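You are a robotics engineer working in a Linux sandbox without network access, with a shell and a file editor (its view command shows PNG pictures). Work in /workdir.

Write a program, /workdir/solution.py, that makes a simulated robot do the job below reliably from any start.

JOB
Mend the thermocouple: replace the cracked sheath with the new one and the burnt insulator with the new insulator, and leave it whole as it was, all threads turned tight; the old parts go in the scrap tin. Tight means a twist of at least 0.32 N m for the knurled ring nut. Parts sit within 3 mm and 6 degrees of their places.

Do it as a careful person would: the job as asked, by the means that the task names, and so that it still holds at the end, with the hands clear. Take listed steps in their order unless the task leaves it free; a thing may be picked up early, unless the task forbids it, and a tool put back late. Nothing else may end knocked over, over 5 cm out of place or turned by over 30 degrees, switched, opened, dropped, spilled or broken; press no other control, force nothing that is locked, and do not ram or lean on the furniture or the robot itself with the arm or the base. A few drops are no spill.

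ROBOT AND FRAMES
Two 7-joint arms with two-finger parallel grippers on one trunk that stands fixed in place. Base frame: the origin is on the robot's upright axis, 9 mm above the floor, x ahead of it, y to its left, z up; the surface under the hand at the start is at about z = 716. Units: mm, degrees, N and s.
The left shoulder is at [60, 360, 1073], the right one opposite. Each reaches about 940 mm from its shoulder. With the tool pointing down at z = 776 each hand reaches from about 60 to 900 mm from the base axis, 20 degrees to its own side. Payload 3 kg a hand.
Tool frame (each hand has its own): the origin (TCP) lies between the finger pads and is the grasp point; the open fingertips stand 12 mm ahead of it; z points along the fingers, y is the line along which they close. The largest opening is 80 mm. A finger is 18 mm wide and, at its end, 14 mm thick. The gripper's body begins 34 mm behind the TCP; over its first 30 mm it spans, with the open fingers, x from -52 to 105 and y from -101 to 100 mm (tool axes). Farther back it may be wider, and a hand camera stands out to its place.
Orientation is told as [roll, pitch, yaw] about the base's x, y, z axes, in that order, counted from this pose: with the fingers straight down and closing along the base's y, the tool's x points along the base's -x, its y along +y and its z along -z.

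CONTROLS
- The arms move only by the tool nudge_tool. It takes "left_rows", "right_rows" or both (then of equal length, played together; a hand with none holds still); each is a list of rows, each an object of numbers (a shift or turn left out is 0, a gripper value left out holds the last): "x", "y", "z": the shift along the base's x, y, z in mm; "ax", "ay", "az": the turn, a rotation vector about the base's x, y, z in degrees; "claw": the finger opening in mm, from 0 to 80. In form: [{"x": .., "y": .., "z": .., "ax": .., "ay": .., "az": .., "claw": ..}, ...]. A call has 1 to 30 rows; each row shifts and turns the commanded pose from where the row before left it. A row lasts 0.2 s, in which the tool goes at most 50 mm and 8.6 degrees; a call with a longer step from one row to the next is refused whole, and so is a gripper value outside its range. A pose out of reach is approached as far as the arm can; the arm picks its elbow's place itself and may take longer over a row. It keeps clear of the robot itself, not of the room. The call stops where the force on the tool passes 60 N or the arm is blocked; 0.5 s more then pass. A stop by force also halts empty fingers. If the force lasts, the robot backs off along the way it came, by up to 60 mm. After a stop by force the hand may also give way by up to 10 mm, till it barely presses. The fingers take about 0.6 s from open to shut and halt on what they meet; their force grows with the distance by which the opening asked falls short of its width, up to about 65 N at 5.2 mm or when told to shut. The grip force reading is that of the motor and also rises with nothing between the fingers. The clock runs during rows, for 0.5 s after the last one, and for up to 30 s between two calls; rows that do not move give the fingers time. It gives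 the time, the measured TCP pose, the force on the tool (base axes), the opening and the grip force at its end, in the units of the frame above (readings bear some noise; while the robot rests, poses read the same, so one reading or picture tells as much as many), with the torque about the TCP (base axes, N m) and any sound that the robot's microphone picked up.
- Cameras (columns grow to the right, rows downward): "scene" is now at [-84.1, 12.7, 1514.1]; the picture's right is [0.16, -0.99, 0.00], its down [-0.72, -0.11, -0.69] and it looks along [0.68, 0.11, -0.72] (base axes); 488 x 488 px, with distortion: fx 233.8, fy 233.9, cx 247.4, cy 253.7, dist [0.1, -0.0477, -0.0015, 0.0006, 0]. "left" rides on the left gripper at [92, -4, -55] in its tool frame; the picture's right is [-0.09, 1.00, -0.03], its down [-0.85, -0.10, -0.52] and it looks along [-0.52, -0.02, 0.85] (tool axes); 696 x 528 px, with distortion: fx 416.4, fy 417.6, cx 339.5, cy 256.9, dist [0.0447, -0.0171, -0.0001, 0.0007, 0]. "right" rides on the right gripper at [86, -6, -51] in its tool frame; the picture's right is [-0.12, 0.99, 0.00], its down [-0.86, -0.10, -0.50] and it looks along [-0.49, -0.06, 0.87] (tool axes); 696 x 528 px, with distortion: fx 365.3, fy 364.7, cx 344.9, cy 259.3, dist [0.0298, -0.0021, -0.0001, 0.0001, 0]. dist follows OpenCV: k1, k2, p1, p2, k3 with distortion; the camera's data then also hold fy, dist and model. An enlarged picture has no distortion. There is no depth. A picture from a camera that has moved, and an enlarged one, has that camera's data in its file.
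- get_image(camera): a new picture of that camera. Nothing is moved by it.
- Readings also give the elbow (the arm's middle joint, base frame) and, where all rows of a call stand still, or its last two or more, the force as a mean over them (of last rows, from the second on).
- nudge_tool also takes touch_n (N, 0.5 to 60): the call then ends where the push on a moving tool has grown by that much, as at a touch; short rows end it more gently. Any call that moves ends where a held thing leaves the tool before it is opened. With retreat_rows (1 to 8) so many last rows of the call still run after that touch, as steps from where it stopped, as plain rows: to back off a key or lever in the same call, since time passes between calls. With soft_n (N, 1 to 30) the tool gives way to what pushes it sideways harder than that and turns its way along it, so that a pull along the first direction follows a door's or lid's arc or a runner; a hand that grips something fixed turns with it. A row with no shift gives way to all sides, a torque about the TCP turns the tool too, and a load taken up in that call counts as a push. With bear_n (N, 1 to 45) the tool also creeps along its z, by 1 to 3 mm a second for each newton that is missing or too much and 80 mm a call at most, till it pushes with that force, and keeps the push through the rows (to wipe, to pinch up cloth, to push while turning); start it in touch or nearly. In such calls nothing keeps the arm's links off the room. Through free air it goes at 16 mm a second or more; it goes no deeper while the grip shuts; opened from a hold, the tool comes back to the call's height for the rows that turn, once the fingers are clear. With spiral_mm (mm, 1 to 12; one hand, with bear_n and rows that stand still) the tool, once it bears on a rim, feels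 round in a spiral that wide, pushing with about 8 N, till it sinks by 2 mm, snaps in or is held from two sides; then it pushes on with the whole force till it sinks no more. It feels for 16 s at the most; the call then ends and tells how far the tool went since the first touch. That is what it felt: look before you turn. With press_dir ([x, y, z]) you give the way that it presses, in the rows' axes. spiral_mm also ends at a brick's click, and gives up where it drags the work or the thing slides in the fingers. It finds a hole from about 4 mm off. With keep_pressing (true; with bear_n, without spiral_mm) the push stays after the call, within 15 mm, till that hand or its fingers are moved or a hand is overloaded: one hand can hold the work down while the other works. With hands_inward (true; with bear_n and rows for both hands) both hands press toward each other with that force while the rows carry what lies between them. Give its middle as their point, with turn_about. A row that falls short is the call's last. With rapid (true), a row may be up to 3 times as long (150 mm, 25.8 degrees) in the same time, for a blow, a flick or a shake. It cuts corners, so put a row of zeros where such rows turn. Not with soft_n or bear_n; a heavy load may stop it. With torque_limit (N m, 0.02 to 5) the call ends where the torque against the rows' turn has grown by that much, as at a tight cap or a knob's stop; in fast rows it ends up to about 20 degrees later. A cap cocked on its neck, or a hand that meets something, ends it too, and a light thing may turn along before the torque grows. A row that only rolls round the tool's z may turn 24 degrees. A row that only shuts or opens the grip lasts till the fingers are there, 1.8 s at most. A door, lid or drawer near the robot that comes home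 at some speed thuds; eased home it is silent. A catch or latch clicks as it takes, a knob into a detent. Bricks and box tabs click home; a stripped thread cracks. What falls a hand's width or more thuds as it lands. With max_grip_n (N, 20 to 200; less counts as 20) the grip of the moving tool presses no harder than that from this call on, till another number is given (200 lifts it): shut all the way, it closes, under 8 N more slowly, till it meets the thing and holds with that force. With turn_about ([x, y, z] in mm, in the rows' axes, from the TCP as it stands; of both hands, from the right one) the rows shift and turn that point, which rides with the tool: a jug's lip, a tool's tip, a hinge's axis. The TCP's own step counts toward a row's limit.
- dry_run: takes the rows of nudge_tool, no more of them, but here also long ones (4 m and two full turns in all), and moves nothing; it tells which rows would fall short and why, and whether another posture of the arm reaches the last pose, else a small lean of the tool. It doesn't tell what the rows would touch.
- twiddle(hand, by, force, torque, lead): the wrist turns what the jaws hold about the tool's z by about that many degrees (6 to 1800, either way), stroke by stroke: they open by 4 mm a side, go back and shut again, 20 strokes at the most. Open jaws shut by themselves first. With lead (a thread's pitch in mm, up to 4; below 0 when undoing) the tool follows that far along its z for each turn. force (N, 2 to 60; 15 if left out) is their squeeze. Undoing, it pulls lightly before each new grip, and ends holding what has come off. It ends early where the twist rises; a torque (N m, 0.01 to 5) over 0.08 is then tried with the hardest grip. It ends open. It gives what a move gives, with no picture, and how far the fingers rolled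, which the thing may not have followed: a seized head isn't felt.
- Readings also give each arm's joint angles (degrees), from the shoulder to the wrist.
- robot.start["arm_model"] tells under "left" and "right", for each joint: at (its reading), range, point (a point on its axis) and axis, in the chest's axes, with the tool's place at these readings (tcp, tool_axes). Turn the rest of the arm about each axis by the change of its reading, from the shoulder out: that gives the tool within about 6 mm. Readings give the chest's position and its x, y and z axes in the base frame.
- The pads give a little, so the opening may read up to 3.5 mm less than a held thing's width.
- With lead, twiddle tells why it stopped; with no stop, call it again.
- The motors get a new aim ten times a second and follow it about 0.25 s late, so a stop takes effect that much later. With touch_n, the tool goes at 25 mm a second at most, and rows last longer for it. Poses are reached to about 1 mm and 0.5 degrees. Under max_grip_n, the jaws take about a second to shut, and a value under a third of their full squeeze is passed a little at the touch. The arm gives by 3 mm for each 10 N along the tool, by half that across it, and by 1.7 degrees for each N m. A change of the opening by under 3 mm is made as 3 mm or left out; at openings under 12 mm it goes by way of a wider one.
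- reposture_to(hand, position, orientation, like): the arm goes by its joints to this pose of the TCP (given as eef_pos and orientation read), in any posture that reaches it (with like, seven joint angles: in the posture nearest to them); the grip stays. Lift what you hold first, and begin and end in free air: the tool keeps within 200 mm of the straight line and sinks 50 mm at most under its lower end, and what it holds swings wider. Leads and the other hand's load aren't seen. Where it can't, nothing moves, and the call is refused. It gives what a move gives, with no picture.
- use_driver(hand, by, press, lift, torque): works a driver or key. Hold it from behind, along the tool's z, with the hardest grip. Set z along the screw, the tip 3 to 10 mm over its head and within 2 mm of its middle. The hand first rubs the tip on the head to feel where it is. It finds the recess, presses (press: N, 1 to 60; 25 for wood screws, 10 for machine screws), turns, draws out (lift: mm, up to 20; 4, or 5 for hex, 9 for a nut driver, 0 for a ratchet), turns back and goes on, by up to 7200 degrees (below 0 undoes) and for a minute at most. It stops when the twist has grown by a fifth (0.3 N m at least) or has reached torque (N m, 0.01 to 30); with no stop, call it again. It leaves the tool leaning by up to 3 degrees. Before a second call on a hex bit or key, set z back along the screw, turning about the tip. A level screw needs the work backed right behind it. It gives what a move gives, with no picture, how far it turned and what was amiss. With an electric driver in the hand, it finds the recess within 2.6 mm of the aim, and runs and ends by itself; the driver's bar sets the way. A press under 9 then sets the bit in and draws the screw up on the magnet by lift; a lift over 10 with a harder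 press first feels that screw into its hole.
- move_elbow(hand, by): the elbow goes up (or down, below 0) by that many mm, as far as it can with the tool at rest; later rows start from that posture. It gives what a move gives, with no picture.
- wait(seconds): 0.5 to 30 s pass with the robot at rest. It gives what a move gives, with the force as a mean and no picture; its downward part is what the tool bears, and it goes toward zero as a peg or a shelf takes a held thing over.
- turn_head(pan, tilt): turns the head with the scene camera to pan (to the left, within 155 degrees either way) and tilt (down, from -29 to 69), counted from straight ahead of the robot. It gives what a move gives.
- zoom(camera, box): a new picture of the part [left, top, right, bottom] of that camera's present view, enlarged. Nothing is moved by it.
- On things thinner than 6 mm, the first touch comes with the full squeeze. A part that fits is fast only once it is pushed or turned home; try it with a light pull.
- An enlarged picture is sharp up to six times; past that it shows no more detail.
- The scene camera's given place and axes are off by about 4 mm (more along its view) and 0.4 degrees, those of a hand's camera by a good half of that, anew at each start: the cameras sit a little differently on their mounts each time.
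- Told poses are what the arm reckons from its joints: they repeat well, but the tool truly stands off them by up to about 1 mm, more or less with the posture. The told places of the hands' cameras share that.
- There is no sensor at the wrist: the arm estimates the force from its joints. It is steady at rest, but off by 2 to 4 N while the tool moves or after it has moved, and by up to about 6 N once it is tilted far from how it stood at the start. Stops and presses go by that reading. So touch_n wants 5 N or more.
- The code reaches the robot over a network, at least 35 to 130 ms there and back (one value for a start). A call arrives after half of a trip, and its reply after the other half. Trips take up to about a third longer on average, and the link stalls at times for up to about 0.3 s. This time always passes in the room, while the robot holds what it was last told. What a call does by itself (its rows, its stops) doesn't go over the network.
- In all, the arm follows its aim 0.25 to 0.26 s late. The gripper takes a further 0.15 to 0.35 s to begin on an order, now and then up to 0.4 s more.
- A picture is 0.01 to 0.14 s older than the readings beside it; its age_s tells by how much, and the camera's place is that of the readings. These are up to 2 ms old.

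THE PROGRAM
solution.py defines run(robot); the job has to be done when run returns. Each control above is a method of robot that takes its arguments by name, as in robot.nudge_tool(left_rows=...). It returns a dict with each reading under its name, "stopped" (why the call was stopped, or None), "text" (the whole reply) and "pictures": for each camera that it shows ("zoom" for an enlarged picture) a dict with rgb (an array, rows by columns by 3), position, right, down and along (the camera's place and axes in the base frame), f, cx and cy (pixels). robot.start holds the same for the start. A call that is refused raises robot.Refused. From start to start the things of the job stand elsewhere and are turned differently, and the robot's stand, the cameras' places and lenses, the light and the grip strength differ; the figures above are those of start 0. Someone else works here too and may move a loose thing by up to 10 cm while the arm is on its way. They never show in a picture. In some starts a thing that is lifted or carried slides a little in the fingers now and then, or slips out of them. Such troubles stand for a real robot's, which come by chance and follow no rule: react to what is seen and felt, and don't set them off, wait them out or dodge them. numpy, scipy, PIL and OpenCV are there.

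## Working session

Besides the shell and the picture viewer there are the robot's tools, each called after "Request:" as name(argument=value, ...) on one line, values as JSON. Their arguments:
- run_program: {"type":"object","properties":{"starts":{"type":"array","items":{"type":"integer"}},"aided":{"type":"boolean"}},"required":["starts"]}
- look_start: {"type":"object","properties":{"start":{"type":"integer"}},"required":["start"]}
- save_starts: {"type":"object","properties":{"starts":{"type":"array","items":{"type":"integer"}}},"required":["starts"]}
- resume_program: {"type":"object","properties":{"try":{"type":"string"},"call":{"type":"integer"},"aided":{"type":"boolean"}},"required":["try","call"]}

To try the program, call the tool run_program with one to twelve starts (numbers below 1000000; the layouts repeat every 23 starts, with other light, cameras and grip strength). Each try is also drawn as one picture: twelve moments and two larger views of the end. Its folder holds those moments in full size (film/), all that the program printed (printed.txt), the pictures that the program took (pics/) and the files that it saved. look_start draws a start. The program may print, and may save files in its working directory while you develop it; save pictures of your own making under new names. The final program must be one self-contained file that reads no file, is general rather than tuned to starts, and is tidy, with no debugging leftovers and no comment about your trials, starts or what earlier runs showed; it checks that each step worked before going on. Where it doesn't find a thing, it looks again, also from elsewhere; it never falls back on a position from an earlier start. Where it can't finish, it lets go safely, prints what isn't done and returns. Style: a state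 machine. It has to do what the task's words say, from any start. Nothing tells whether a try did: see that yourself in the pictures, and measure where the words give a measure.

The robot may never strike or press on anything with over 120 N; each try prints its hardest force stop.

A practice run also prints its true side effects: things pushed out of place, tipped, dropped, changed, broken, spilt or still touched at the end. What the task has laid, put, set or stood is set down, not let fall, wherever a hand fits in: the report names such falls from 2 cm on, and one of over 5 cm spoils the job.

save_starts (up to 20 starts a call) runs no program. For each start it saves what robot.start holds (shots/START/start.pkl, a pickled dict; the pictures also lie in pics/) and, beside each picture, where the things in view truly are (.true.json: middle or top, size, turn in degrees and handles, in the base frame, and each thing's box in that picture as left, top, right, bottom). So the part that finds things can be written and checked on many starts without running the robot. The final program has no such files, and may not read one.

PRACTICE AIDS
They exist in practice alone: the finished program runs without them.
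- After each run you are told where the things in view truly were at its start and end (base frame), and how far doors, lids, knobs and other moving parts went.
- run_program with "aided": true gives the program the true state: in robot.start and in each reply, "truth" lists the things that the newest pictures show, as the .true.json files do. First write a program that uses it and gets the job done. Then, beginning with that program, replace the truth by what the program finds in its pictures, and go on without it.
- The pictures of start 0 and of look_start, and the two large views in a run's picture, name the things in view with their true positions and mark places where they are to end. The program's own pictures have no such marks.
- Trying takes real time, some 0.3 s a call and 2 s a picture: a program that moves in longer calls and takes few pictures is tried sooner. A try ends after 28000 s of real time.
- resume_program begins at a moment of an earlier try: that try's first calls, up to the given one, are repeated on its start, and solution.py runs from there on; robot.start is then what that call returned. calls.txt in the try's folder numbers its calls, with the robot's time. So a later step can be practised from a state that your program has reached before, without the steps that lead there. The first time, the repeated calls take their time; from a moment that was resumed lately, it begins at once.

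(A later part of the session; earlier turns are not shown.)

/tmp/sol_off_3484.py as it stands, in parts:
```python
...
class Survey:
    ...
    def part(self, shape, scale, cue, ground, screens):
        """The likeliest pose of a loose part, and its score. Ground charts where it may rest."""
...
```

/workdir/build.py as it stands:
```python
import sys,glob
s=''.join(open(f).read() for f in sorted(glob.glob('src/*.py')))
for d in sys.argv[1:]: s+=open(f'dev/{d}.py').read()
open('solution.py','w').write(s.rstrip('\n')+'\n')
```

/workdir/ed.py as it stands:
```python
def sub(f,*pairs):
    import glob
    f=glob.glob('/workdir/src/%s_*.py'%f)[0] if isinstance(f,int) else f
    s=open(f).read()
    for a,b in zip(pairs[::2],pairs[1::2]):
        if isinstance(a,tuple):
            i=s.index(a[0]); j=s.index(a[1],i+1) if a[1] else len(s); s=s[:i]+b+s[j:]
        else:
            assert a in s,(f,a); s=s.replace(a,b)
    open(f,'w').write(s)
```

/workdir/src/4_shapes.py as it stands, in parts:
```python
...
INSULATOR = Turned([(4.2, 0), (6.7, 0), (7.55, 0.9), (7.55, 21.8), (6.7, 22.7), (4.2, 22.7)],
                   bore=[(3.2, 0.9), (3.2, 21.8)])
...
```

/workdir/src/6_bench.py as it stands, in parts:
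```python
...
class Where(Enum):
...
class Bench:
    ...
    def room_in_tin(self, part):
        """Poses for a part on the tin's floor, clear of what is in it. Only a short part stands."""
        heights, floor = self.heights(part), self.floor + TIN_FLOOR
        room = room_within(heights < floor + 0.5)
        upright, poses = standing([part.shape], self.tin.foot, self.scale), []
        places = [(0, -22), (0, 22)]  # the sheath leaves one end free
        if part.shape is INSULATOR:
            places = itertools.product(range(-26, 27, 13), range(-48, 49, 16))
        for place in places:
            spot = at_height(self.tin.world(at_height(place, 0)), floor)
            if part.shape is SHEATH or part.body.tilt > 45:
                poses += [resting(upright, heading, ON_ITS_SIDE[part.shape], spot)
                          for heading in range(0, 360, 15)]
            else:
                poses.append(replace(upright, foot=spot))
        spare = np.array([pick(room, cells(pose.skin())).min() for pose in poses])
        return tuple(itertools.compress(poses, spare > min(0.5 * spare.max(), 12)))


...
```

```bash
cd /workdir && ./lg 045_start10 780 930 230; echo; ./lg 045_start11 440 560 230
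```

```text
 #781 stroke(75.00, 2.00) -> (-25.49, stopped in row 16 (right hand): the torque grew by the amount asked; the commanded pose is) [771.7 -73.7 766.2] gap 43.2 F[-3.9 0.1 2.2] T[-0.12, -0.19, -0.92] err[0 0 0] q[-1 61 24 80 52 34 6
 #786 stroke(75.00, 2.00) -> (-6.38, stopped in row 6 (right hand): the torque grew by the amount asked; the commanded pose is ) [771.7 -73.7 766.2] gap 43.5 F[-0.3 0.3 0.1] T[0.16, -0.35, -0.79] err[0 0 0] q[0 67 20 66 39 55 65]
 #791 stroke(75.00, 2.00) -> (-1.19, stopped in row 3 (right hand): the torque grew by the amount asked; the commanded pose is ) [771.7 -73.7 766.2] gap 43.0 F[-5.6 -1.4 1.1] T[0.77, -0.94, -1.78] err[0 0 0] q[1 70 19 58 36 63 65]
== VERIFY #793 t=1560 cpu=102
 #796 sight_seat(right, <ring nut MOUNTED>, h-180/l-15.0) -> -0.54 m[0.49, 0.49, 0.49, 10.74]
 #811 next_leg((), None, None) -> RAISED
Setback while checking the work: no hand has a way to move the cracked sheath
== RECOVER #811 t=1592 cpu=132
== VERIFY #827 t=1651 cpu=137
 #831 sight_seat(right, <ring nut MOUNTED>, h-180/l-15.0) -> -0.50 m[0.49, 0.49, 0.49, 10.74]
 #845 next_leg((), None, None) -> RAISED
Setback while checking the work: no hand has a way to move the cracked sheath
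== RECOVER #845 t=1691 cpu=167
== VERIFY #862 t=1752 cpu=171
 #866 sight_seat(right, <ring nut MOUNTED>, h-180/l-15.0) -> -0.64 m[0.49, 0.48, 0.48, 10.74]
 #880 next_leg((B([739.1 -387.5 739.1] tilt 92.5@-0), B([829.2 -387.5 739.1] tilt 92.5@180)), None, None) -> Leg(12.3 right (60, 13, (0, 0, 0)) S(1.7 [913 -241 731] h177/l-32.5 q[11 81 -6 48 -6 20 21]) -> S(0.2 [604 -174 796] h-60
 #884 sight_loose(right, <cracked sheath LOOSE>, h177/l-32.5) B([990.9 -245.7 733.9] tilt 92.5@177) m[0.69, 0.69, 10.76]
 #884 next_leg((B([739.1 -387.5 739.1] tilt 92.5@-0), B([829.2 -387.5 739.1] tilt 92.5@180)), None, None) -> Leg(11.0 right (60, 13, (0, 0, 0)) S(1.5 [914 -241 731] h177/l-32.5 q[11 82 -6 47 -6 20 21]) -> S(0.2 [604 -174 796] h-45
 #889 take(<cracked sheath HELD>) gap 23.6 F[0.2 1.3 0.9] T[-0.24, 0.17, -0.04] err[0.3 -0.4 0.1] q[6 82 3 46 -22 21 27] wrist 54 m[0.70, 10.77]
 #893 sight_load(right) in tool: top [11.6 -0.5 -6.6] axis lean 59.9 y 0.0 m[0.69, 0.68, 0.68]
 #898 set_down(right) goal B([604 -174 718.8] tilt 0.0@135) dz -0.1 m[0.69, 0.68, 0.68]
 #898 next_leg((B([739.1 -387.5 739.1] tilt 92.5@-0), B([829.2 -387.5 739.1] tilt 92.5@180)), None, None) -> Leg(3.7 right (92, 13, (0, 0, 0)) S(0.1 [605 -173 796] h-30/l92.0 q[45 46 -6 121 -109 84 -10]) -> S(1.7 [816 -387 736] h0
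 #901 sight_loose(right, <cracked sheath LOOSE>, h-30/l92.0) B([601.9 -174.1 720.3]) m[0.64, 0.64, 10.81]
 #901 next_leg((B([739.1 -387.5 739.1] tilt 92.5@-0), B([829.2 -387.5 739.1] tilt 92.5@180)), None, None) -> Leg(3.7 right (92, 13, (0, 0, 0)) S(0.1 [602 -174 797] h-45/l92.0 q[42 50 -2 113 -94 90 -18]) -> S(1.8 [816 -387 736] h0/
 #906 take(<cracked sheath HELD>) gap 23.5 F[-0.1 4.2 -0.6] T[-0.26, -0.05, -0.05] err[-0.2 -0.2 0.1] q[37 50 4 113 -97 93 -18] wrist 9
 #913 sight_load(right) in tool: top [13.4 -0.5 1.6] axis lean 92.1 y 0.0 m[0.63, 0.58, 0.58]
 #918 set_down(right) goal B([747.3 -387.9 739.1] tilt 92.5@-0) dz 0.4 m[0.63, 0.58, 0.58]
 #922 sight_loose(right, <cracked sheath SCRAPPED>, h-180/l30.0) B([744.2 -388.6 740.1] tilt 92.5@-0) m[0.59, 0.59, 10.81]
 #924 sight_loose(right, <burnt insulator SCRAPPED>, h-180/l30.0) B([788.9 -368.9 722.7]) m[0.49, 0.49, 9.98]
The thermocouple is mended, and the old parts are in the scrap tin.
END DONE {SCRAP_SHEATH: 1, SCRAP_INSULATOR: 1, RESTACK: 1, VERIFY: 2} cpu 192

 #441 take(<new sheath HELD>) gap 23.2 F[0.1 0.3 1.6] T[0.1, 0.07, 0.02] err[0.2 -0.1 0.4] q[20 40 -5 102 15 40 64] wrist 207 m[0.77, 10.86]
 #444 sight_load(left) in tool: top [1.8 0.3 -12 ] axis lean 6.1 y 0.1 m[0.59, 0.54, 0.54]
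 #446 sight_tip(left) -> [0.1 0 0 ] m[0.70]
 #450 thread_on(left) -> 0.23 gap 23.2 F[-0.6 -0.3 1.4] T[0.14, 0.09, 0.1] err[0.2 -0.4 0 ] q[21 56 2 64 0 66 22] m[0.59, 0.54, 0.54, 0.70]
 #455 sight_seat(left, <new sheath MOUNTED>, h-180/l6.0) -> 1.38 m[0.60, 0.57, 0.57, 10.54]
== FIT_NUT #455 t=906 cpu=65
 #455 stroke(B([750.1 69.9 765.6])) -> Leg(2.8 left (50, 5.5, (0.0, 0.0, 0.0)) S(0.0 [750 70 780] h-110/l50.0 q[15 68 -5 59 57 74 55]) -> S(0.0 [750 70 780] h-50/l50.0 q[19 52 5 89 108 19 49]) True)
 #455 next_leg((B([750.1 69.9 765.6])), (Grip(lean=50, depth=5.5, offset=(0.0, 0.0, 0.0), cost=0.0, skew=0.0, sweep=0.0)), (left)) -> Leg(2.4 left (50, 5.5, (0.0, 0.0, 0.0)) S(0.2 [604 234 733] h105/l50.0 q[24 53 0 93 -38 75 -27])
 #457 sight_loose(left, <ring nut LOOSE>, h105/l50.0) B([603.9 235.3 718.2]) m[0.80, 0.80, 10.93]
 #457 next_leg((B([750.1 69.9 765.6])), (Grip(lean=50, depth=5.5, offset=(0.0, 0.0, 0.0), cost=0.0, skew=0.0, sweep=0.0)), (left)) -> Leg(2.2 left (50, 5.5, (0.0, 0.0, 0.0)) S(0.1 [604 235 732] h105/l50.0 q[24 53 0 93 -38 75 -27])
 #462 take(<ring nut HELD>) gap 43.1 F[-1.7 -1.9 0.7] T[0.15, -0.23, -0.04] err[0.3 -0.4 0.4] q[26 53 -2 93 -36 74 -28] wrist 87 m[0.80, 10.98]
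 #464 thread_on(left) -> RAISED gap 0.0 F[-1.1 -1.2 0.9] T[0.06, -0.24, -0.02] err[0 0 0] q[22 31 2 96 -0 73 1]
Setback while putting the ring nut back: the left hand was stopped in row 15 (left hand): the held thing left the tool; the commanded pose is now the measured one
== RECOVER #464 t=926 cpu=66
 #471 sight_seat(left, <ring nut MOUNTED>, h-180/l-15.0) -> inf m[0.17, 0.13, 0.13]
 #473 sight_seat(left, <ring nut MOUNTED>, h-110/l-15.0) -> inf m[0.15, 0.21, 0.21]
 #494 sight_loose(left, <ring nut LOOSE>, h-180/l-15.0) B([641.7 36.3 739.6] tilt 90.0@174) m[0.66, 0.66, 10.88]
== FIT_NUT #494 t=986 cpu=76
 #494 stroke(B([750.1 69.9 765.6])) -> Leg(2.8 left (50, 5.5, (0.0, 0.0, 0.0)) S(0.0 [750 70 780] h-110/l50.0 q[15 68 -5 59 57 74 55]) -> S(0.0 [750 70 780] h-50/l50.0 q[19 52 5 89 108 19 49]) True)
 #494 next_leg((B([750.1 69.9 765.6])), (Grip(lean=50, depth=5.5, offset=(0.0, 0.0, 0.0), cost=0.0, skew=0.0, sweep=0.0)), (left)) -> Leg(10.3 right (60, 6, (0, 0, 0)) S(0.7 [628 38 740] h174/l-30.0 q[54 52 -21 101 -37 10 85]) -> 
 #498 sight_loose(right, <ring nut LOOSE>, h174/l-30.0) B([641.3 35.5 740.7] tilt 90.0@174) m[0.67, 0.67, 10.91]
 #498 next_leg((B([750.1 69.9 765.6])), (Grip(lean=50, depth=5.5, offset=(0.0, 0.0, 0.0), cost=0.0, skew=0.0, sweep=0.0)), (left)) -> Leg(10.3 right (60, 6, (0, 0, 0)) S(0.6 [628 37 741] h174/l-30.0 q[54 52 -21 102 -37 10 85]) -> 
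 #503 take(<ring nut HELD>) gap 41.9 F[0.5 0.1 2 ] T[0.03, 0.32, -0.06] err[0.8 0 0.2] q[22 51 15 97 -80 29 106] wrist 120 m[0.68, 10.85]
 #507 sight_load(right) in tool: top [6.6 -0 -2.3] axis lean 59.7 y 0.3 m[0.71, 0.70, 0.70]
 #512 set_down(right) goal B([624.7 57.6 722.7] tilt 8.0@15) dz -2.3 m[0.71, 0.70, 0.70]
 #512 next_leg((B([750.1 69.9 765.6])), (Grip(lean=50, depth=5.5, offset=(0.0, 0.0, 0.0), cost=0.0, skew=0.0, sweep=0.0)), (left)) -> Leg(3.1 left (50, 5.5, (0.0, 0.0, 0.0)) S(0.3 [627 59 732] h30/l50.0 q[35 48 1 105 -89 45 -37]) 
 #518 sight_loose(left, <ring nut LOOSE>, h30/l50.0) B([626.3 59.7 718 ]) m[0.67, 0.67, 10.94]
 #518 next_leg((B([750.1 69.9 765.6])), (Grip(lean=50, depth=5.5, offset=(0.0, 0.0, 0.0), cost=0.0, skew=0.0, sweep=0.0)), (left)) -> Leg(2.1 left (50, 5.5, (0.0, 0.0, 0.0)) S(0.0 [626 60 732] h30/l50.0 q[35 48 1 105 -89 45 -37]) 
 #523 take(<ring nut HELD>) gap 43.1 F[-0.8 0.9 0.7] T[0.05, 0.19, 0.06] err[0.1 -0.1 0.1] q[29 48 7 105 -92 48 -37] wrist 86 m[0.75, 10.97]
 #528 sight_load(left) in tool: top [4.6 0.6 -2.7] axis lean 49.8 y 0.0 m[0.81, 0.79, 0.79]
 #530 sight_tip(left) -> [1.8 -1.1 0 ] m[0.82]
 #535 thread_on(left) -> 6.14 gap 42.5 F[0.7 0.6 -0.5] T[0.13, 0.15, -0.03] err[-1.2 0.4 0 ] q[10 52 17 89 103 13 47] m[0.81, 0.79, 0.79, 0.82]
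== TIGHTEN #535 t=1083 cpu=80
 #536 stroke(-110.00, 8.00) -> (-60.01, None) [749.6 70.4 772.6] gap 42.5 F[5.8 1.4 -0.9] T[0.05, 0.0, -0.13] err[1.1 1.9 0.2] q[9 66 6 61 47 70 58]
 #541 stroke(-110.00, 8.00) -> (-60.00, None) [750.1 70.3 772.5] gap 42.8 F[12.1 -2.5 -1.6] T[0.03, -0.14, 0.08] err[3.3 0.2 0.1] q[7 67 9 60 45 70 58]
 #546 stroke(-110.00, 8.00) -> (-59.89, None) [750.1 70.1 772.3] gap 42.5 F[3.4 0.3 -1.1] T[-0.07, 0.14, -0.04] err[0.2 0.3 0.7] q[9 67 6 60 47 71 58]
 #550 stroke(-110.00, 8.00) -> (-59.89, None) [750 70.1 772.1] gap 42.8 F[3 1.5 -1.6] T[0.02, -0.07, -0.03] err[0.3 0.9 0.5] q[8 67 8 60 45 70 58]
 #555 stroke(-110.00, 8.00) -> (-60.19, None) [750 70 772] gap 42.8 F[1.7 -0.6 -0.2] T[0.3, 0.12, 0.09] err[0.1 0.1 0.5] q[9 67 6 60 48 71 58]
 #559 stroke(-110.00, 8.00) -> (-60.39, None) [750.1 70 771.8] gap 42.8 F[1.2 2.9 1.4] T[-0.02, -0.21, -0.21] err[0.2 0.5 0.8] q[8 67 7 60 46 71 58]
```

```bash
cd /workdir && cat > e.py <<'EOF'
from ed import sub
sub(6, '''        places = [(0, -22), (0, 22)]  # the sheath leaves one end free
        if part.shape is INSULATOR:
            places = itertools.product(range(-26, 27, 13), range(-48, 49, 16))
''', '''        places = [(0, -22), (0, 22)]  # whichever part comes first leaves one end free
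        if part.shape is INSULATOR:
            is_first = all(other.where is not Where.SCRAPPED for other in self.parts)
            places = itertools.product(range(-26, 27, 13), range(-48, 49, 96 if is_first else 16))
''')
EOF
python e.py; cat show.py; cat dev/rec.py; cat t_engage.py
```

```text
"""show.py run first last : calls with readings; pictures -> v/t.jpg"""
from off import *
d='runs/'+sys.argv[1]; a,b=int(sys.argv[2]),int(sys.argv[3]); names=sys.argv[4].split(',') if len(sys.argv)>4 else []
ims=[];lab=[];c=-1
for n,k,r in records(d):
    if not isinstance(r,dict): print('refused',n,r); continue
    c+=1
    if not a<=c<=b: continue
    s='%d %s '%(c,n)
    side=None
    for sd in SIDES:
        if sd+'_rows' in k:
            side=sd; rows=k[sd+'_rows']
            s+='%s %d rows sum %s claw %s %s'%(sd[0],len(rows),np.round([sum(x.get(q,0) for x in rows) for q in('x','y','z','ax','ay','az')],1),[x['claw'] for x in rows if 'claw' in x],{q:v for q,v in k.items() if 'rows' not in q})
    if side: s+='\n     t%.0f %s %s F%s T%s gap %.1f %s'%(r['time_s'],r[side+'_eef_pos'],r[side+'_orientation'],r[side+'_wrist_force'],r[side+'_ft_torque'],r[side+'_finger_gap'],(r['stopped'] or '')[:70])
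    else: s+=str(k)
    for q in r:
        if 'sound' in q or 'heard' in q: s+=' SOUND %s'%r[q]
    for t in r.get('truth') or []:
        if any(x in t['name'] for x in names) and r.get('pictures'): s+='\n        %s %s %s'%(t['name'],t.get('centre'),t.get('size'))
    print(s)
    for p in r.get('pictures',{}).values(): ims.append(np.clip(p['rgb']*1.3,0,255).astype(np.uint8)); lab.append(c)
if ims: mont(ims,min(len(ims),3 if len(ims)!=4 else 2),sc=0.8 if len(ims)<5 else 0.6,labels=lab)

# ---- development only
import pickle, time, traceback, zlib
class Rec:
    """Records every reply (pictures as PNG) so that a try can be replayed offline."""
    def __init__(s, robot):
        s._r = robot; s.Refused = robot.Refused; s.start = robot.start; s.n = s.t = 0
        s.f = open('rec.pkl', 'wb'); s._put('start', {}, robot.start); s.last = robot.start
    def _put(s, name, kw, r):
        if isinstance(r, dict):
            r = dict(r); r['pictures'] = {c: {**p, 'rgb': cv2.imencode('.png', p['rgb'][..., ::-1])[1]} for c, p in r.get('pictures', {}).items()}
        pickle.dump((name, kw, r), s.f); s.f.flush()
    def __getattr__(s, name):
        def call(**kw):
            try: r = getattr(s._r, name)(**kw)
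            except s.Refused as e:
                s._put(name, kw, str(e)); print('REFUSED', name, e); raise
            s.n += 1; s._put(name, kw, r); s.last = r; s.t = r.get('time_s', s.t)
            if 'spiral_mm' in kw: s.spiral = ' | '.join(r['text'].split('head pan')[1].split('\n')[1:])
            return r
        return call
import glob,re,sys,numpy as np
np.set_printoptions(precision=1,suppress=True,linewidth=200,sign=' ')
V=lambda s:np.array(s.split(),float)
R=[]
for f in sorted(glob.glob('runs/0[23]*/log.txt')):
    if int(f[5:8])<int(sys.argv[1]): continue
    st=None;undo=[];tight=[];d={}
    for l in open(f):
        if l.startswith('=='): st=l.split()[1]
        m=re.search(r' stroke\(-?\d.*\) \[([^\]]*)\] gap',l)
        if m: (undo if st=='UNDO_NUT' else tight).append(V(m.group(1)))
        m=re.search(r' stroke\(B\(\[([^\]]*)\].*Leg\(\S+ (\w+)',l)
        if m: d[st]=m.group(2); d['known']=V(m.group(1))
        if st=='FIT_NUT':
            m=re.search(r'sight_tip.*-> \[([^\]]*)\]',l)
            if m: d['tip']=V(m.group(1))
            m=re.search(r'thread_on.*F\[([^\]]*)\].*err\[([^\]]*)\]',l)
            if m: d['err']=V(m.group(2)); d['F']=V(m.group(1))
            m=re.search(r'sight_load.*top \[([^\]]*)\]',l)
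            if m: d['top']=V(m.group(1))
    if 'err' in d and len(tight)>12 and undo:
        u=np.mean(undo[-1:],0)-d['known']; t=np.mean(tight[4:12],0)-d['known']
        print(f[5:-8].ljust(13),d['UNDO_NUT'][0],d['FIT_NUT'][0],'undo',u[:2],'tight',t[:2],'tip',d['tip'][:2],'err',d['err'][:2],'F',d['F'][:2],'top',d['top'])
        R.append([u[:2],t[:2],d['tip'][:2],d['err'][:2]])
R=np.array(R); print('rms',np.sqrt((R**2).sum(2).mean(0)).round(2).tolist())
A=np.column_stack([R[:,0].ravel(),R[:,2].ravel()]); y=R[:,3].ravel(); c=np.linalg.lstsq(A,y,rcond=None)[0]; print(c.round(2).tolist(),y.std(),(y-A@c).std())
print('undo-tight rms',np.sqrt(((R[:,0]-R[:,1])**2).sum(1).mean()))
res=R[:,3]-R[:,0]-0.3*(R[:,2]-R[:,0]); print('worst before',np.sort(np.linalg.norm(R[:,3],axis=1))[-6:],'after',np.sort(np.linalg.norm(res,axis=1))[-6:])
```

```bash
cd /workdir && ./py show.py 045_start11 0 800 > /tmp/s11.txt; grep -B1 "stopped" /tmp/s11.txt | grep -v "^--" | cut -c1-200 | grep -B1 -v "torque grew" | head -70; sed -n '/^528 /,/^542 /p' /tmp/s11.txt | cut -c1-220
```

```text
256 nudge_tool l 13 rows sum [  0.   0. -18.   0.   0.   0.] claw [] {'touch_n': 6}
     t472 [602.7, 237.8, 736.1] [0.1, 50.3, 120.0] F[0.7, 0.0, -0.5] T[0.32, 0.05, -0.04] gap 41.9 stopped in row 9 (left hand): the force on the tool changed by as much
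268 nudge_tool l 12 rows sum [  0.   0. -18.   0.   0.   0.] claw [] {'touch_n': 6}
     t501 [606.8, 332.9, 797.1] [-0.3, 5.9, 60.1] F[0.1, -0.5, 1.3] T[0.21, -0.01, 0.17] gap 23.6 stopped in row 9 (left hand): the force on the tool changed by as much
328 nudge_tool r 13 rows sum [  0.   0. -18.   0.   0.   0.] claw [] {'touch_n': 6}
     t646 [808.8, -182.5, 738.8] [-0.6, -20.6, -59.7] F[1.8, 0.1, -0.1] T[0.05, 0.09, -0.19] gap 22.6 stopped in row 11 (right hand): the force on the tool changed by as mu
347 nudge_tool l 12 rows sum [  0.   0. -18.   0.   0.   0.] claw [] {'touch_n': 6}
     t686 [634.6, -20.9, 737.9] [0.3, -0.7, -15.2] F[-0.7, 0.1, 0.3] T[0.02, -0.01, -0.1] gap 13.9 stopped in row 11 (left hand): the force on the tool changed by as muc
406 nudge_tool r 13 rows sum [  0.   0. -18.   0.   0.   0.] claw [] {'touch_n': 6}
     t818 [790.7, -157.5, 744.0] [0.0, 0.2, -60.1] F[-1.0, -0.9, 2.0] T[-0.07, -0.09, -0.04] gap 13.3 stopped in row 11 (right hand): the force on the tool changed by as mu
429 nudge_tool l 26 rows sum [  0.   0. -26.   0.   0.   0.] claw [] {'touch_n': 7}
     t862 [750.7, 71.9, 840.9] [0.1, 29.8, 90.0] F[-0.5, 0.1, 0.4] T[0.29, -0.05, 0.19] gap 13.6 stopped in row 26 (left hand): the force on the tool changed by as muc
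450 nudge_tool l 27 rows sum [  0.   0. -26.   0.   0.   0.] claw [] {'touch_n': 7}
     t900 [751.7, 69.7, 854.0] [0.0, 6.0, 0.2] F[-0.6, -0.3, 1.4] T[0.14, 0.09, 0.1] gap 23.2 stopped in row 27 (left hand): the force on the tool changed by as muc
464 nudge_tool l 30 rows sum [ 107.9 -199.5  162.   -58.2  -14.8  146.3] claw [] {}
     t926 [605.2, 111.5, 906.9] [-0.6, 20.3, -24.1] F[-1.1, -1.2, 0.9] T[0.06, -0.24, -0.02] gap 0.0 stopped in row 15 (left hand): the held thing left the tool; the comma SOUND thud
510 nudge_tool r 13 rows sum [  0.   0. -18.   0.   0.   0.] claw [] {'touch_n': 6}
     t1027 [623.2, 57.6, 735.9] [0.5, 52.1, -164.6] F[1.3, -3.0, 1.7] T[-0.02, 0.23, -0.05] gap 41.9 stopped in row 11 (right hand): the force on the tool changed by as mu
535 nudge_tool l 18 rows sum [  0.   0. -18.   0.   0.   0.] claw [] {'touch_n': 7}
     t1083 [746.9, 73.8, 788.4] [-0.1, 49.6, 130.0] F[0.7, 0.6, -0.5] T[0.13, 0.15, -0.03] gap 42.5 stopped in row 9 (left hand): the force on the tool passed its limit a
723 nudge_tool l 8 rows sum [  2.7   0.5  -0.2   0.    0.  -60. ] claw [] {'torque_limit': 0.65}
     t1439 [751.0, 72.6, 782.6] [-0.1, 50.0, 70.9] F[-0.5, 0.7, 3.5] T[0.46, 0.64, -0.23] gap 41.9 stopped in row 8 (left hand): the torque grew by the amount asked; the
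728 nudge_tool l 16 rows sum [  1.3   0.6  -0.1   0.    0.  -30. ] claw [] {'torque_limit': 0.65}
     t1448 [748.6, 72.1, 781.9] [-0.3, 50.0, 123.6] F[-0.1, 2.3, -0.9] T[-0.08, 0.69, -0.52] gap 42.2 stopped in row 5 (left hand): the torque grew by the amount asked; the
733 nudge_tool l 16 rows sum [  1.3   0.5  -0.1   0.    0.  -30.1] claw [] {'torque_limit': 0.65}
528 zoom {'camera': 'left', 'box': [211, 258, 566, 528]}
529 nudge_tool l 2 rows sum [ -0.2   1.5 -16.7   0.1   0.1   0. ] claw [] {}
     t1074 [747.8, 72.8, 887.3] [-0.2, 49.8, 129.9] F[0.5, 2.3, -0.9] T[-0.06, 0.22, -0.28] gap 43.1 
530 zoom {'camera': 'left', 'box': [261, 338, 512, 528]}
531 nudge_tool l 2 rows sum [  2.2  -0.5 -17.7   0.    0.    0. ] claw [] {}
     t1075 [749.4, 73.0, 869.6] [-0.2, 49.8, 129.9] F[0.0, 3.1, -1.7] T[0.0, -0.04, -0.27] gap 43.1 
532 nudge_tool l 2 rows sum [ 0.6 -0.7  0.   0.   0.   0. ] claw [] {}
     t1076 [750.8, 72.1, 869.5] [-0.2, 49.8, 129.9] F[-0.2, 2.6, -1.9] T[0.02, 0.09, -0.18] gap 43.1 
533 nudge_tool l 14 rows sum [  0.    0.  -65.7   0.    0.    0. ] claw [] {'touch_n': 10}
     t1079 [751.0, 72.0, 804.0] [-0.2, 49.9, 129.9] F[0.4, 1.4, -1.2] T[0.17, -0.07, -0.21] gap 43.1 
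534 nudge_tool l 5 rows sum [-2.8  1.2 -8.   0.   0.   0. ] claw [] {'touch_n': 10}
     t1081 [748.1, 73.3, 796.7] [-0.2, 49.9, 129.9] F[0.6, 1.2, -1.4] T[0.13, 0.13, -0.25] gap 43.1 
535 nudge_tool l 18 rows sum [  0.   0. -18.   0.   0.   0.] claw [] {'touch_n': 7}
     t1083 [746.9, 73.8, 788.4] [-0.1, 49.6, 130.0] F[0.7, 0.6, -0.5] T[0.13, 0.15, -0.03] gap 42.5 stopped in row 9 (left hand): the force on the tool passed its limit a
536 nudge_tool l 8 rows sum [  2.6  -0.8  -0.2   0.    0.  -60. ] claw [] {'torque_limit': 0.65}
     t1085 [751.8, 74.5, 788.4] [-0.2, 49.3, 70.0] F[5.8, 1.4, -0.9] T[0.05, 0.0, -0.13] gap 42.5 
537 nudge_tool l 1 rows sum [0 0 0 0 0 0] claw [52.64658488004864] {}
     t1088 [751.8, 74.5, 788.3] [-0.2, 49.4, 69.9] F[-1.0, 0.1, 0.1] T[0.18, -0.02, -0.19] gap 52.4 
538 nudge_tool l 1 rows sum [0 0 0 0 0 0] claw [] {}
     t1088 [751.8, 74.5, 788.4] [-0.2, 49.4, 69.9] F[-1.0, 0.1, 0.1] T[0.18, -0.02, -0.19] gap 52.4 
539 nudge_tool l 9 rows sum [-3.9 -2.1  0.5 -0.7  0.1 59.9] claw [] {}
     t1091 [746.4, 70.7, 788.6] [0.2, 50.1, 130.1] F[1.0, 0.6, 0.0] T[0.23, 0.25, -0.34] gap 52.4 
540 nudge_tool l 1 rows sum [0 0 0 0 0 0] claw [0.0] {}
     t1092 [747.7, 72.9, 788.8] [0.0, 50.3, 130.1] F[5.6, 3.5, 0.0] T[-0.06, 0.27, -0.26] gap 42.8 
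541 nudge_tool l 8 rows sum [  1.9   2.7  -0.2   0.    0.  -60.1] claw [] {'torque_limit': 0.65}
     t1095 [751.6, 73.6, 788.5] [0.0, 50.0, 70.1] F[12.1, -2.5, -1.6] T[0.03, -0.14, 0.08] gap 42.8 
542 nudge_tool l 1 rows sum [0 0 0 0 0 0] claw [52.64658488004864] {}
```

```bash
cd /workdir && python build.py drop rec keep log && python -c "import solution"; df -h /workdir | tail -1; du -sh runs
```

```text
/dev/vda        252G   11G   71G  13% /
8.6G	runs
```

Request:
run_program(starts=[10,13,15,16,17,18,19,20,21,22], aided=true)

```text
start 10: the program ran to its end; ended at 1470 s after 759 calls; force stops 0; side effects: none; picture: runs/046_start10/film.png
truly, at the start (base frame, mm): insulator middle [697.0, -27.0, 730.0], turned -147.0 degrees; sheath middle [771.0, 290.0, 778.0], turned 172.0 degrees; knurled ring nut middle [772.0, -74.0, 777.0], turned -95.0 degrees; cracked sheath middle [772.0, -74.0, 821.0], turned -95.0 degrees; scrap tin top [789.0, -369.0, 723.0], turned -96.0 degrees; scrap tin middle [789.0, -369.0, 735.0], turned -96.0 degrees; peg board middle [789.0, 252.0, 734.0], turned -93.0 degrees
truly, at the end (base frame, mm): sheath middle [772.0, -74.0, 821.0], turned -98.0 degrees; knurled ring nut middle [772.0, -74.0, 777.0], turned 145.0 degrees; cracked sheath middle [788.0, -353.0, 737.0], turned 96.0 degrees; burnt insulator middle [786.0, -413.0, 734.0], turned 70.0 degrees; scrap tin top [789.0, -369.0, 723.0], turned -96.0 degrees
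DONE 3

start 13: the program ran to its end; ended at 1468 s after 768 calls; force stops 0; side effects: none; picture: runs/046_start13/film.png
truly, at the start (base frame, mm): insulator middle [751.0, 233.0, 740.0], turned 13.0 degrees; sheath middle [679.0, 360.0, 786.0], turned -172.0 degrees; knurled ring nut middle [791.0, 111.0, 785.0], turned -76.0 degrees; cracked sheath middle [791.0, 111.0, 829.0], turned -76.0 degrees; scrap tin top [834.0, -98.0, 732.0], turned -112.0 degrees
truly, at the end (base frame, mm): sheath middle [791.0, 111.0, 829.0], turned 113.0 degrees; knurled ring nut middle [791.0, 111.0, 785.0], turned -160.0 degrees; cracked sheath middle [828.0, -120.0, 745.0], turned 104.0 degrees; burnt insulator middle [836.0, -67.0, 743.0], turned -107.0 degrees; scrap tin top [834.0, -98.0, 732.0], turned -112.0 degrees
DONE 3

start 15: the program ran to its end; ended at 1322 s after 661 calls; force stops 0; side effects: none; picture: runs/046_start15/film.png
truly, at the start (base frame, mm): insulator middle [753.0, 154.0, 734.0], turned 11.0 degrees; sheath middle [687.0, 0.0, 768.0], turned 118.0 degrees; knurled ring nut middle [760.0, 36.0, 780.0], turned -83.0 degrees; cracked sheath middle [760.0, 36.0, 826.0], turned -83.0 degrees; scrap tin top [791.0, -254.0, 726.0], turned -110.0 degrees; peg board middle [675.0, 295.0, 737.0], turned -79.0 degrees
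truly, at the end (base frame, mm): sheath middle [760.0, 35.0, 826.0], turned 118.0 degrees; knurled ring nut middle [760.0, 36.0, 780.0], turned 165.0 degrees; cracked sheath middle [797.0, -227.0, 740.0], turned 171.0 degrees; burnt insulator middle [774.0, -298.0, 737.0], turned 156.0 degrees; scrap tin top [791.0, -254.0, 726.0], turned -110.0 degrees
DONE 3

start 16: the program ran to its end; ended at 1210 s after 600 calls; force stops 0; side effects: none; picture: runs/046_start16/film.png
truly, at the start (base frame, mm): insulator middle [536.0, 390.0, 739.0], turned 72.0 degrees; sheath middle [722.0, 239.0, 774.0], turned -153.0 degrees; knurled ring nut middle [735.0, 138.0, 787.0], turned -80.0 degrees; cracked sheath middle [735.0, 138.0, 832.0], turned -80.0 degrees; scrap tin top [698.0, -68.0, 731.0], turned -116.0 degrees; scrap tin middle [698.0, -68.0, 743.0], turned -116.0 degrees; peg board middle [654.0, 428.0, 743.0], turned -105.0 degrees
truly, at the end (base frame, mm): sheath middle [735.0, 138.0, 832.0], turned -123.0 degrees; knurled ring nut middle [735.0, 138.0, 787.0], turned 28.0 degrees; cracked sheath middle [691.0, -86.0, 745.0], turned 157.0 degrees; burnt insulator middle [719.0, -25.0, 743.0], turned -14.0 degrees; scrap tin top [698.0, -68.0, 731.0], turned -116.0 degrees
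DONE 3

start 17: the program ran to its end; ended at 1606 s after 852 calls; force stops 0; side effects: none; picture: runs/046_start17/film.png
truly, at the start (base frame, mm): insulator middle [685.0, 130.0, 732.0], turned 164.0 degrees; sheath middle [755.0, 247.0, 764.0], turned 31.0 degrees; knurled ring nut middle [791.0, 127.0, 776.0], turned -82.0 degrees; cracked sheath middle [791.0, 127.0, 820.0], turned -82.0 degrees; scrap tin top [761.0, -102.0, 724.0], turned -89.0 degrees; peg board middle [727.0, 414.0, 735.0], turned -52.0 degrees
truly, at the end (base frame, mm): sheath middle [791.0, 127.0, 820.0], turned 30.0 degrees; knurled ring nut middle [791.0, 127.0, 776.0], turned -113.0 degrees; cracked sheath middle [761.0, -122.0, 738.0], turned 88.0 degrees; burnt insulator middle [757.0, -71.0, 735.0], turned -164.0 degrees; scrap tin top [761.0, -102.0, 724.0], turned -89.0 degrees
DONE 3

start 18: the program ran to its end; ended at 1810 s after 890 calls; force stops 0; side effects: none; picture: runs/046_start18/film.png
truly, at the start (base frame, mm): insulator middle [700.0, 218.0, 737.0], turned -51.0 degrees; sheath middle [682.0, 82.0, 773.0], turned 67.0 degrees; knurled ring nut middle [754.0, 105.0, 787.0], turned -89.0 degrees; cracked sheath middle [754.0, 105.0, 834.0], turned -89.0 degrees; scrap tin top [754.0, -209.0, 729.0], turned -77.0 degrees
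truly, at the end (base frame, mm): sheath middle [755.0, 105.0, 834.0], turned 38.0 degrees; knurled ring nut middle [754.0, 105.0, 787.0], turned -150.0 degrees; cracked sheath middle [753.0, -184.0, 744.0], turned -113.0 degrees; burnt insulator middle [761.0, -237.0, 742.0], turned -90.0 degrees; scrap tin top [754.0, -209.0, 729.0], turned -77.0 degrees
DONE 7

start 19: the program ran to its end; ended at 1234 s after 656 calls; force stops 0; side effects: none; picture: runs/046_start19/film.png
truly, at the start (base frame, mm): insulator middle [848.0, -92.0, 732.0], turned -107.0 degrees; sheath middle [622.0, 147.0, 783.0], turned -10.0 degrees; knurled ring nut middle [770.0, -86.0, 782.0], turned -91.0 degrees; cracked sheath middle [770.0, -86.0, 826.0], turned -91.0 degrees; scrap tin top [785.0, -359.0, 729.0], turned -144.0 degrees; peg board middle [636.0, 103.0, 740.0], turned -104.0 degrees
truly, at the end (base frame, mm): sheath middle [770.0, -85.0, 826.0], turned 21.0 degrees; knurled ring nut middle [770.0, -86.0, 782.0], turned -124.0 degrees; cracked sheath middle [801.0, -345.0, 742.0], turned 119.0 degrees; burnt insulator middle [748.0, -386.0, 740.0], turned -48.0 degrees; scrap tin top [786.0, -360.0, 729.0], turned -144.0 degrees
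DONE 3

start 20: the program ran to its end; ended at 1612 s after 925 calls; force stops 0; side effects: none; picture: runs/046_start20/film.png
truly, at the start (base frame, mm): insulator middle [828.0, 359.0, 748.0], turned 123.0 degrees; sheath middle [720.0, 35.0, 769.0], turned -60.0 degrees; knurled ring nut middle [805.0, 68.0, 781.0], turned -100.0 degrees; cracked sheath middle [805.0, 68.0, 826.0], turned -100.0 degrees; scrap tin top [731.0, -240.0, 727.0], turned -113.0 degrees; scrap tin middle [731.0, -240.0, 740.0], turned -113.0 degrees; peg board middle [779.0, 347.0, 739.0], turned -113.0 degrees
truly, at the end (base frame, mm): sheath middle [805.0, 68.0, 826.0], turned 90.0 degrees; knurled ring nut middle [805.0, 68.0, 781.0], turned 180.0 degrees; cracked sheath middle [740.0, -221.0, 741.0], turned 156.0 degrees; burnt insulator middle [712.0, -283.0, 739.0], turned 138.0 degrees; scrap tin top [731.0, -240.0, 727.0], turned -113.0 degrees
DONE 4

start 21: the program ran to its end; ended at 1075 s after 534 calls; force stops 0; side effects: none; picture: runs/046_start21/film.png
truly, at the start (base frame, mm): insulator middle [571.0, 205.0, 758.0], turned 74.0 degrees; sheath middle [629.0, 164.0, 790.0], turned 108.0 degrees; knurled ring nut middle [770.0, -33.0, 789.0], turned -87.0 degrees; cracked sheath middle [770.0, -33.0, 832.0], turned -87.0 degrees; scrap tin top [772.0, -237.0, 738.0], turned -78.0 degrees; scrap tin middle [772.0, -237.0, 749.0], turned -78.0 degrees; peg board middle [631.0, 171.0, 749.0], turned -80.0 degrees
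truly, at the end (base frame, mm): insulator middle [770.0, -33.0, 800.0], turned -95.0 degrees; insulator middle [770.0, -33.0, 822.0], turned 59.0 degrees; insulator middle [953.0, -269.0, 741.0], turned 116.0 degrees; sheath middle [629.0, 164.0, 790.0], turned 108.0 degrees; knurled ring nut middle [672.0, -382.0, 744.0], turned -17.0 degrees; cracked sheath middle [776.0, -259.0, 751.0], turned 15.0 degrees; burnt insulator middle [762.0, -189.0, 749.0], turned 149.0 degrees; scrap tin top [772.0, -237.0, 738.0], turned -78.0 degrees
GIVE_UP 12

start 22: the program ran to its end; ended at 1143 s after 593 calls; force stops 0; side effects: none; picture: runs/046_start22/film.png
truly, at the start (base frame, mm): insulator middle [628.0, 186.0, 729.0], turned 84.0 degrees; sheath middle [816.0, 96.0, 762.0], turned -11.0 degrees; knurled ring nut middle [757.0, -57.0, 775.0], turned -88.0 degrees; cracked sheath middle [757.0, -57.0, 819.0], turned -88.0 degrees; scrap tin top [661.0, -276.0, 722.0], turned -67.0 degrees; peg board middle [736.0, 163.0, 733.0], turned -124.0 degrees; scrap tin middle [661.0, -276.0, 735.0], turned -67.0 degrees
truly, at the end (base frame, mm): sheath middle [757.0, -56.0, 819.0], turned -73.0 degrees; knurled ring nut middle [757.0, -57.0, 775.0], turned -132.0 degrees; cracked sheath middle [668.0, -300.0, 736.0], turned 28.0 degrees; burnt insulator middle [644.0, -233.0, 734.0], turned 49.0 degrees; scrap tin top [661.0, -276.0, 722.0], turned -67.0 degrees
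DONE 3
```

```bash
cd /workdir; ./sb 046 | cut -c1-190; ./lg 046_start21 270 420 250
```

```text
--- runs/046_start10
#284 putting the cracked sheath into the tin: TEST dropped cracked sheath from 107
#317 putting the cracked sheath into the tin: TEST dropped cracked sheath from 68
#434 threading on the new insulator and those above it: TEST dropped sound insulator from 89
#756 END DONE {'SCRAP_SHEATH': 2, 'RESTACK': 1} cpu 80
--- runs/046_start13
#302 taking off the insulators above the burnt one: TEST dropped sound insulator from 64
#349 putting the burnt insulator into the tin: TEST dropped burnt insulator from 94
#428 threading on the new insulator and those above it: TEST dropped sound insulator from 49
#765 END DONE {'UNSTACK': 1, 'SCRAP_INSULATOR': 1, 'RESTACK': 1} cpu 82
--- runs/046_start15
#240 taking off the insulators above the burnt one: TEST dropped sound insulator from 98
#329 threading on the new insulator and those above it: TEST dropped sound insulator from 55
#373 threading on the new insulator and those above it: TEST dropped sound insulator from 83
#658 END DONE {'UNSTACK': 1, 'RESTACK': 2} cpu 86
--- runs/046_start16
#159 putting the cracked sheath into the tin: TEST dropped cracked sheath from 106
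#189 putting the cracked sheath into the tin: TEST dropped cracked sheath from 81
#255 putting the burnt insulator into the tin: TEST dropped burnt insulator from 78
#597 END DONE {'SCRAP_SHEATH': 2, 'SCRAP_INSULATOR': 1} cpu 74
--- runs/046_start17
#277 taking the ring nut off: TEST dropped ring nut from 78
#328 putting the cracked sheath into the tin: TEST dropped cracked sheath from 88
#452 putting the ring nut back: TEST dropped ring nut from 97
#849 END DONE {'UNDO_NUT': 1, 'SCRAP_SHEATH': 1, 'FIT_NUT': 1} cpu 68
--- runs/046_start18
#273 putting the cracked sheath into the tin: the cracked sheath cannot be laid into the tin in this grip
#317 putting the cracked sheath into the tin: the cracked sheath has moved
#356 putting the cracked sheath into the tin: TEST dropped cracked sheath from 93
#402 putting the cracked sheath into the tin: the cracked sheath has moved
#441 putting the cracked sheath into the tin: TEST dropped cracked sheath from 41
#531 putting the burnt insulator into the tin: TEST dropped burnt insulator from 63
#676 putting the ring nut back: the ring nut is not where it was
#887 END DONE {'SCRAP_SHEATH': 5, 'SCRAP_INSULATOR': 1, 'FIT_NUT': 1} cpu 141
--- runs/046_start19
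#256 putting the cracked sheath into the tin: TEST dropped cracked sheath from 55
#307 putting the burnt insulator into the tin: TEST dropped burnt insulator from 91
#372 threading on the new insulator and those above it: TEST dropped new insulator from 86
#653 END DONE {'SCRAP_SHEATH': 1, 'SCRAP_INSULATOR': 1, 'RESTACK': 1} cpu 76
--- runs/046_start20
#365 taking the ring nut off: TEST dropped ring nut from 56
#473 threading on the new insulator and those above it: TEST dropped new insulator from 68
#554 putting on the new sheath: TEST dropped new sheath from 50
#616 putting the ring nut back: the left hand was stopped in row 5 (left hand): the held thing left the tool; the commanded pose is now the measured one
#922 END DONE {'UNDO_NUT': 1, 'RESTACK': 1, 'FIT_SHEATH': 1, 'FIT_NUT': 1} cpu 91
--- runs/046_start21
#212 putting the cracked sheath into the tin: TEST dropped cracked sheath from 58
#260 finding the burnt insulator: no insulator is clearly the burnt one
#279 finding the burnt insulator: no insulator is clearly the burnt one
#309 taking off the insulators above the burnt one: the jaws missed the sound insulator
#381 threading on the new insulator and those above it: TEST dropped sound insulator from 94
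#421 threading on the new insulator and those above it: the sound insulator has moved
#449 threading on the new insulator and those above it: no hand has a way to move the sound insulator
#465 threading on the new insulator and those above it: no hand has a way to move the sound insulator
#481 threading on the new insulator and those above it: no hand has a way to move the sound insulator
#498 threading on the new insulator and those above it: no hand has a way to move the sound insulator
#515 threading on the new insulator and those above it: no hand has a way to move the sound insulator
#531 threading on the new insulator and those above it: no hand has a way to move the sound insulator
#531 END GIVE_UP {'SCRAP_SHEATH': 1, 'READ_STACK': 2, 'UNSTACK': 1, 'RESTACK': 8} cpu 115
--- runs/046_start22
#203 putting the cracked sheath into the tin: TEST dropped cracked sheath from 68
#258 taking off the insulators above the burnt one: TEST dropped sound insulator from 86
#321 threading on the new insulator and those above it: TEST dropped new insulator from 93
#590 END DONE {'SCRAP_SHEATH': 1, 'UNSTACK': 1, 'RESTACK': 1} cpu 79
== READ_STACK #279 t=530 cpu=35
Setback while finding the burnt insulator: no insulator is clearly the burnt one
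== RECOVER #283 t=546 cpu=36
== READ_STACK #299 t=570 cpu=40
== UNSTACK #303 t=586 cpu=40
 #303 next_leg((5 items), None, None) -> Leg(2.1 right (0, 6, (0, 0, 0)) S(2.1 [770 -33 850] h-150/l0.0 q[21 60 6 57 -6 63 -3]) -> S(0.1 [644 -18 751] h-60/l0.0 q[27 49 4 94 -5 37 -87]) True)
 #309 take(<sound insulator LOST>) -> RAISED gap 28.6 F[-0.5 -1 -1.6] T[0.04, -0.22, 0.08] err[0.1 0.8 0.7] q[26 56 -3 57 3 66 -6] wrist 173
Setback while taking off the insulators above the burnt one: the jaws missed the sound insulator
== RECOVER #309 t=597 cpu=41
 #314 sight_seat(right, <sound insulator MOUNTED>, h-180/l-15.0) -> inf m[0.12]
 #317 sight_seat(right, <sound insulator MOUNTED>, h110/l-15.0) -> inf m[0.11]
 #335 sight_loose(right, <sound insulator LOOSE>, h-180/l-15.0) B([890.1 -306 741.8] tilt 90.0@-1) m[0.67, 0.67, 10.75]
== UNSTACK #335 t=650 cpu=48
== SCRAP_INSULATOR #335 t=650 cpu=48
 #335 next_leg((6 items), None, None) -> Leg(4.5 right (0, 10, (0, 0, -5)) S(2.5 [770 -33 829] h-150/l0.0 q[21 62 6 57 -6 61 -3]) -> S(1.3 [762 -190 756] h120/l0.0 q[9 56 5 80 -6 44 77]) True)
 #339 take(<burnt insulator HELD>) gap 13.8 F[1.7 0.8 -2.1] T[-0.16, 0.03, 0.12] err[0.8 0.7 0.4] q[22 62 5 56 -5 62 -3] wrist 112
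 #344 sight_load(right) in tool: top [1 -0.4 -4.7] axis lean 0.0 y -0.1 m[0.57, 0.57, 0.57]
 #349 set_down(right) goal B([762.6 -189.6 739 ]) dz -0.2 m[0.57, 0.57, 0.57]
 #352 sight_loose(right, <burnt insulator SCRAPPED>, h-180/l30.0) B([762.2 -189 738.9]) m[0.61, 0.61, 10.72]
== RESTACK #352 t=686 cpu=52
 #352 next_leg((B([770.2 -33.8 811.5])), (107 items), None) -> Leg(4.7 right (30, 6, (0, 0, 0)) S(1.8 [570 206 765] h15/l30.0 q[43 56 6 85 -58 23 -99]) -> S(2.9 [770 -34 828] h0/l30.0 q[26 50 -2 87 -36 18 -124]) True)
 #355 sight_loose(right, <new insulator LOOSE>, h15/l30.0) B([570.4 205.3 747.6]) m[0.82, 0.82, 10.92]
 #355 next_leg((B([770.2 -33.8 811.5])), (107 items), None) -> Leg(4.5 right (42, 6, (0, 0, 0)) S(1.5 [570 205 764] h15/l42.0 q[47 56 1 85 -85 22 -71]) -> S(2.8 [770 -34 828] h0/l42.0 q[21 51 3 86 -79 17 -86]) True)
 #360 take(<new insulator HELD>) gap 13.5 F[0.2 -1 -1.7] T[0.24, -0.22, 0.24] err[-0.1 0.3 -0.2] q[43 56 6 85 -89 24 -71] wrist 99 m[0.49, 10.28]
 #363 sight_load(right) in tool: top [4.3 0.4 -4.3] axis lean 42.0 y -0.1 m[0.43, 0.48, 0.48]
 #365 sight_tip(right) -> [-0.6 0.4 0 ] m[0.58]
 #369 thread_on(right) -> 0.19 gap 13.2 F[2 -0.8 -2 ] T[0.16, -0.14, 0.15] err[0.1 -0.1 0 ] q[22 51 1 86 -77 16 -86] m[0.43, 0.48, 0.48, 0.58]
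 #374 sight_seat(right, <new insulator MOUNTED>, h0/l42.0) -> 1.37 m[0.53, 10.49]
 #374 next_leg((B([770.2 -33.8 833.6])), (107 items), None) -> Leg(24.2 right (77, 11.7, (0, 0, -3.8)) S(4.9 [891 -288 746] h-151/l-13.0 q[6 84 -5 32 13 53 -30]) -> S(0.6 [623 -18 746] h-90/l-13.0 q[37 46 -7 102 35 29 -87]) False)
 #376 sight_loose(right, <sound insulator LOOSE>, h-151/l-13.0) B([889.6 -306.3 742.2] tilt 90.0@-1) m[0.66, 0.66, 10.86]
 #376 next_leg((B([770.2 -33.8 833.6])), (107 items), None) -> Leg(23.2 right (77, 11.7, (0, 0, -3.8)) S(4.2 [890 -288 746] h-151/l-13.0 q[6 83 -5 34 13 52 -30]) -> S(0.4 [623 -18 746] h-90/l-13.0 q[37 46 -7 102 35 29 -87]) False)
 #381 take(<sound insulator HELD>) gap 12.7 F[-0.9 -1.2 -1.8] T[0.1, -0.23, 0.19] err[0 -0.6 -0.1] q[-0 82 12 35 -7 51 -25] wrist 106 m[0.70, 10.72]
Setback while threading on the new insulator and those above it: TEST dropped sound insulator from 94
== RECOVER #384 t=764 cpu=73
 #391 sight_seat(right, <sound insulator MOUNTED>, h-180/l-15.0) -> inf m[0.15]
 #393 sight_seat(right, <sound insulator MOUNTED>, h110/l-15.0) -> inf m[0.13]
 #412 sight_loose(right, <sound insulator LOOSE>, h-180/l-15.0) B([878.3 -295.9 742.3] tilt 90.0@28) m[0.64, 0.64, 10.74]
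== RESTACK #412 t=820 cpu=81
 #412 next_leg((B([770.2 -33.8 833.6])), (107 items), None) -> Leg(15.9 right (-70, 10, (0, 0, -5)) S(3.8 [886 -292 747] h28/l20.0 q[-15 78 33 54 -34 38 -196]) -> S(0.3 [647 -18 747] h-180/l20.0 q[26 60 3 71 7 67 24]) False)
 #416 sight_loose(right, <sound insulator LOOSE>, h28/l20.0) B([878.9 -295.7 742.4] tilt 90.0@28) m[0.57, 0.57, 10.92]
 #416 next_leg((B([770.2 -33.8 833.6])), (107 items), None) -> Leg(15.3 right (-70, 10, (0, 0, -5)) S(2.9 [886 -292 747] h28/l20.0 q[-15 78 33 54 -33 38 -196]) -> S(1.0 [643 -20 747] h60/l20.0 q[-4 54 31 104 -42 15 -187]) False)
```

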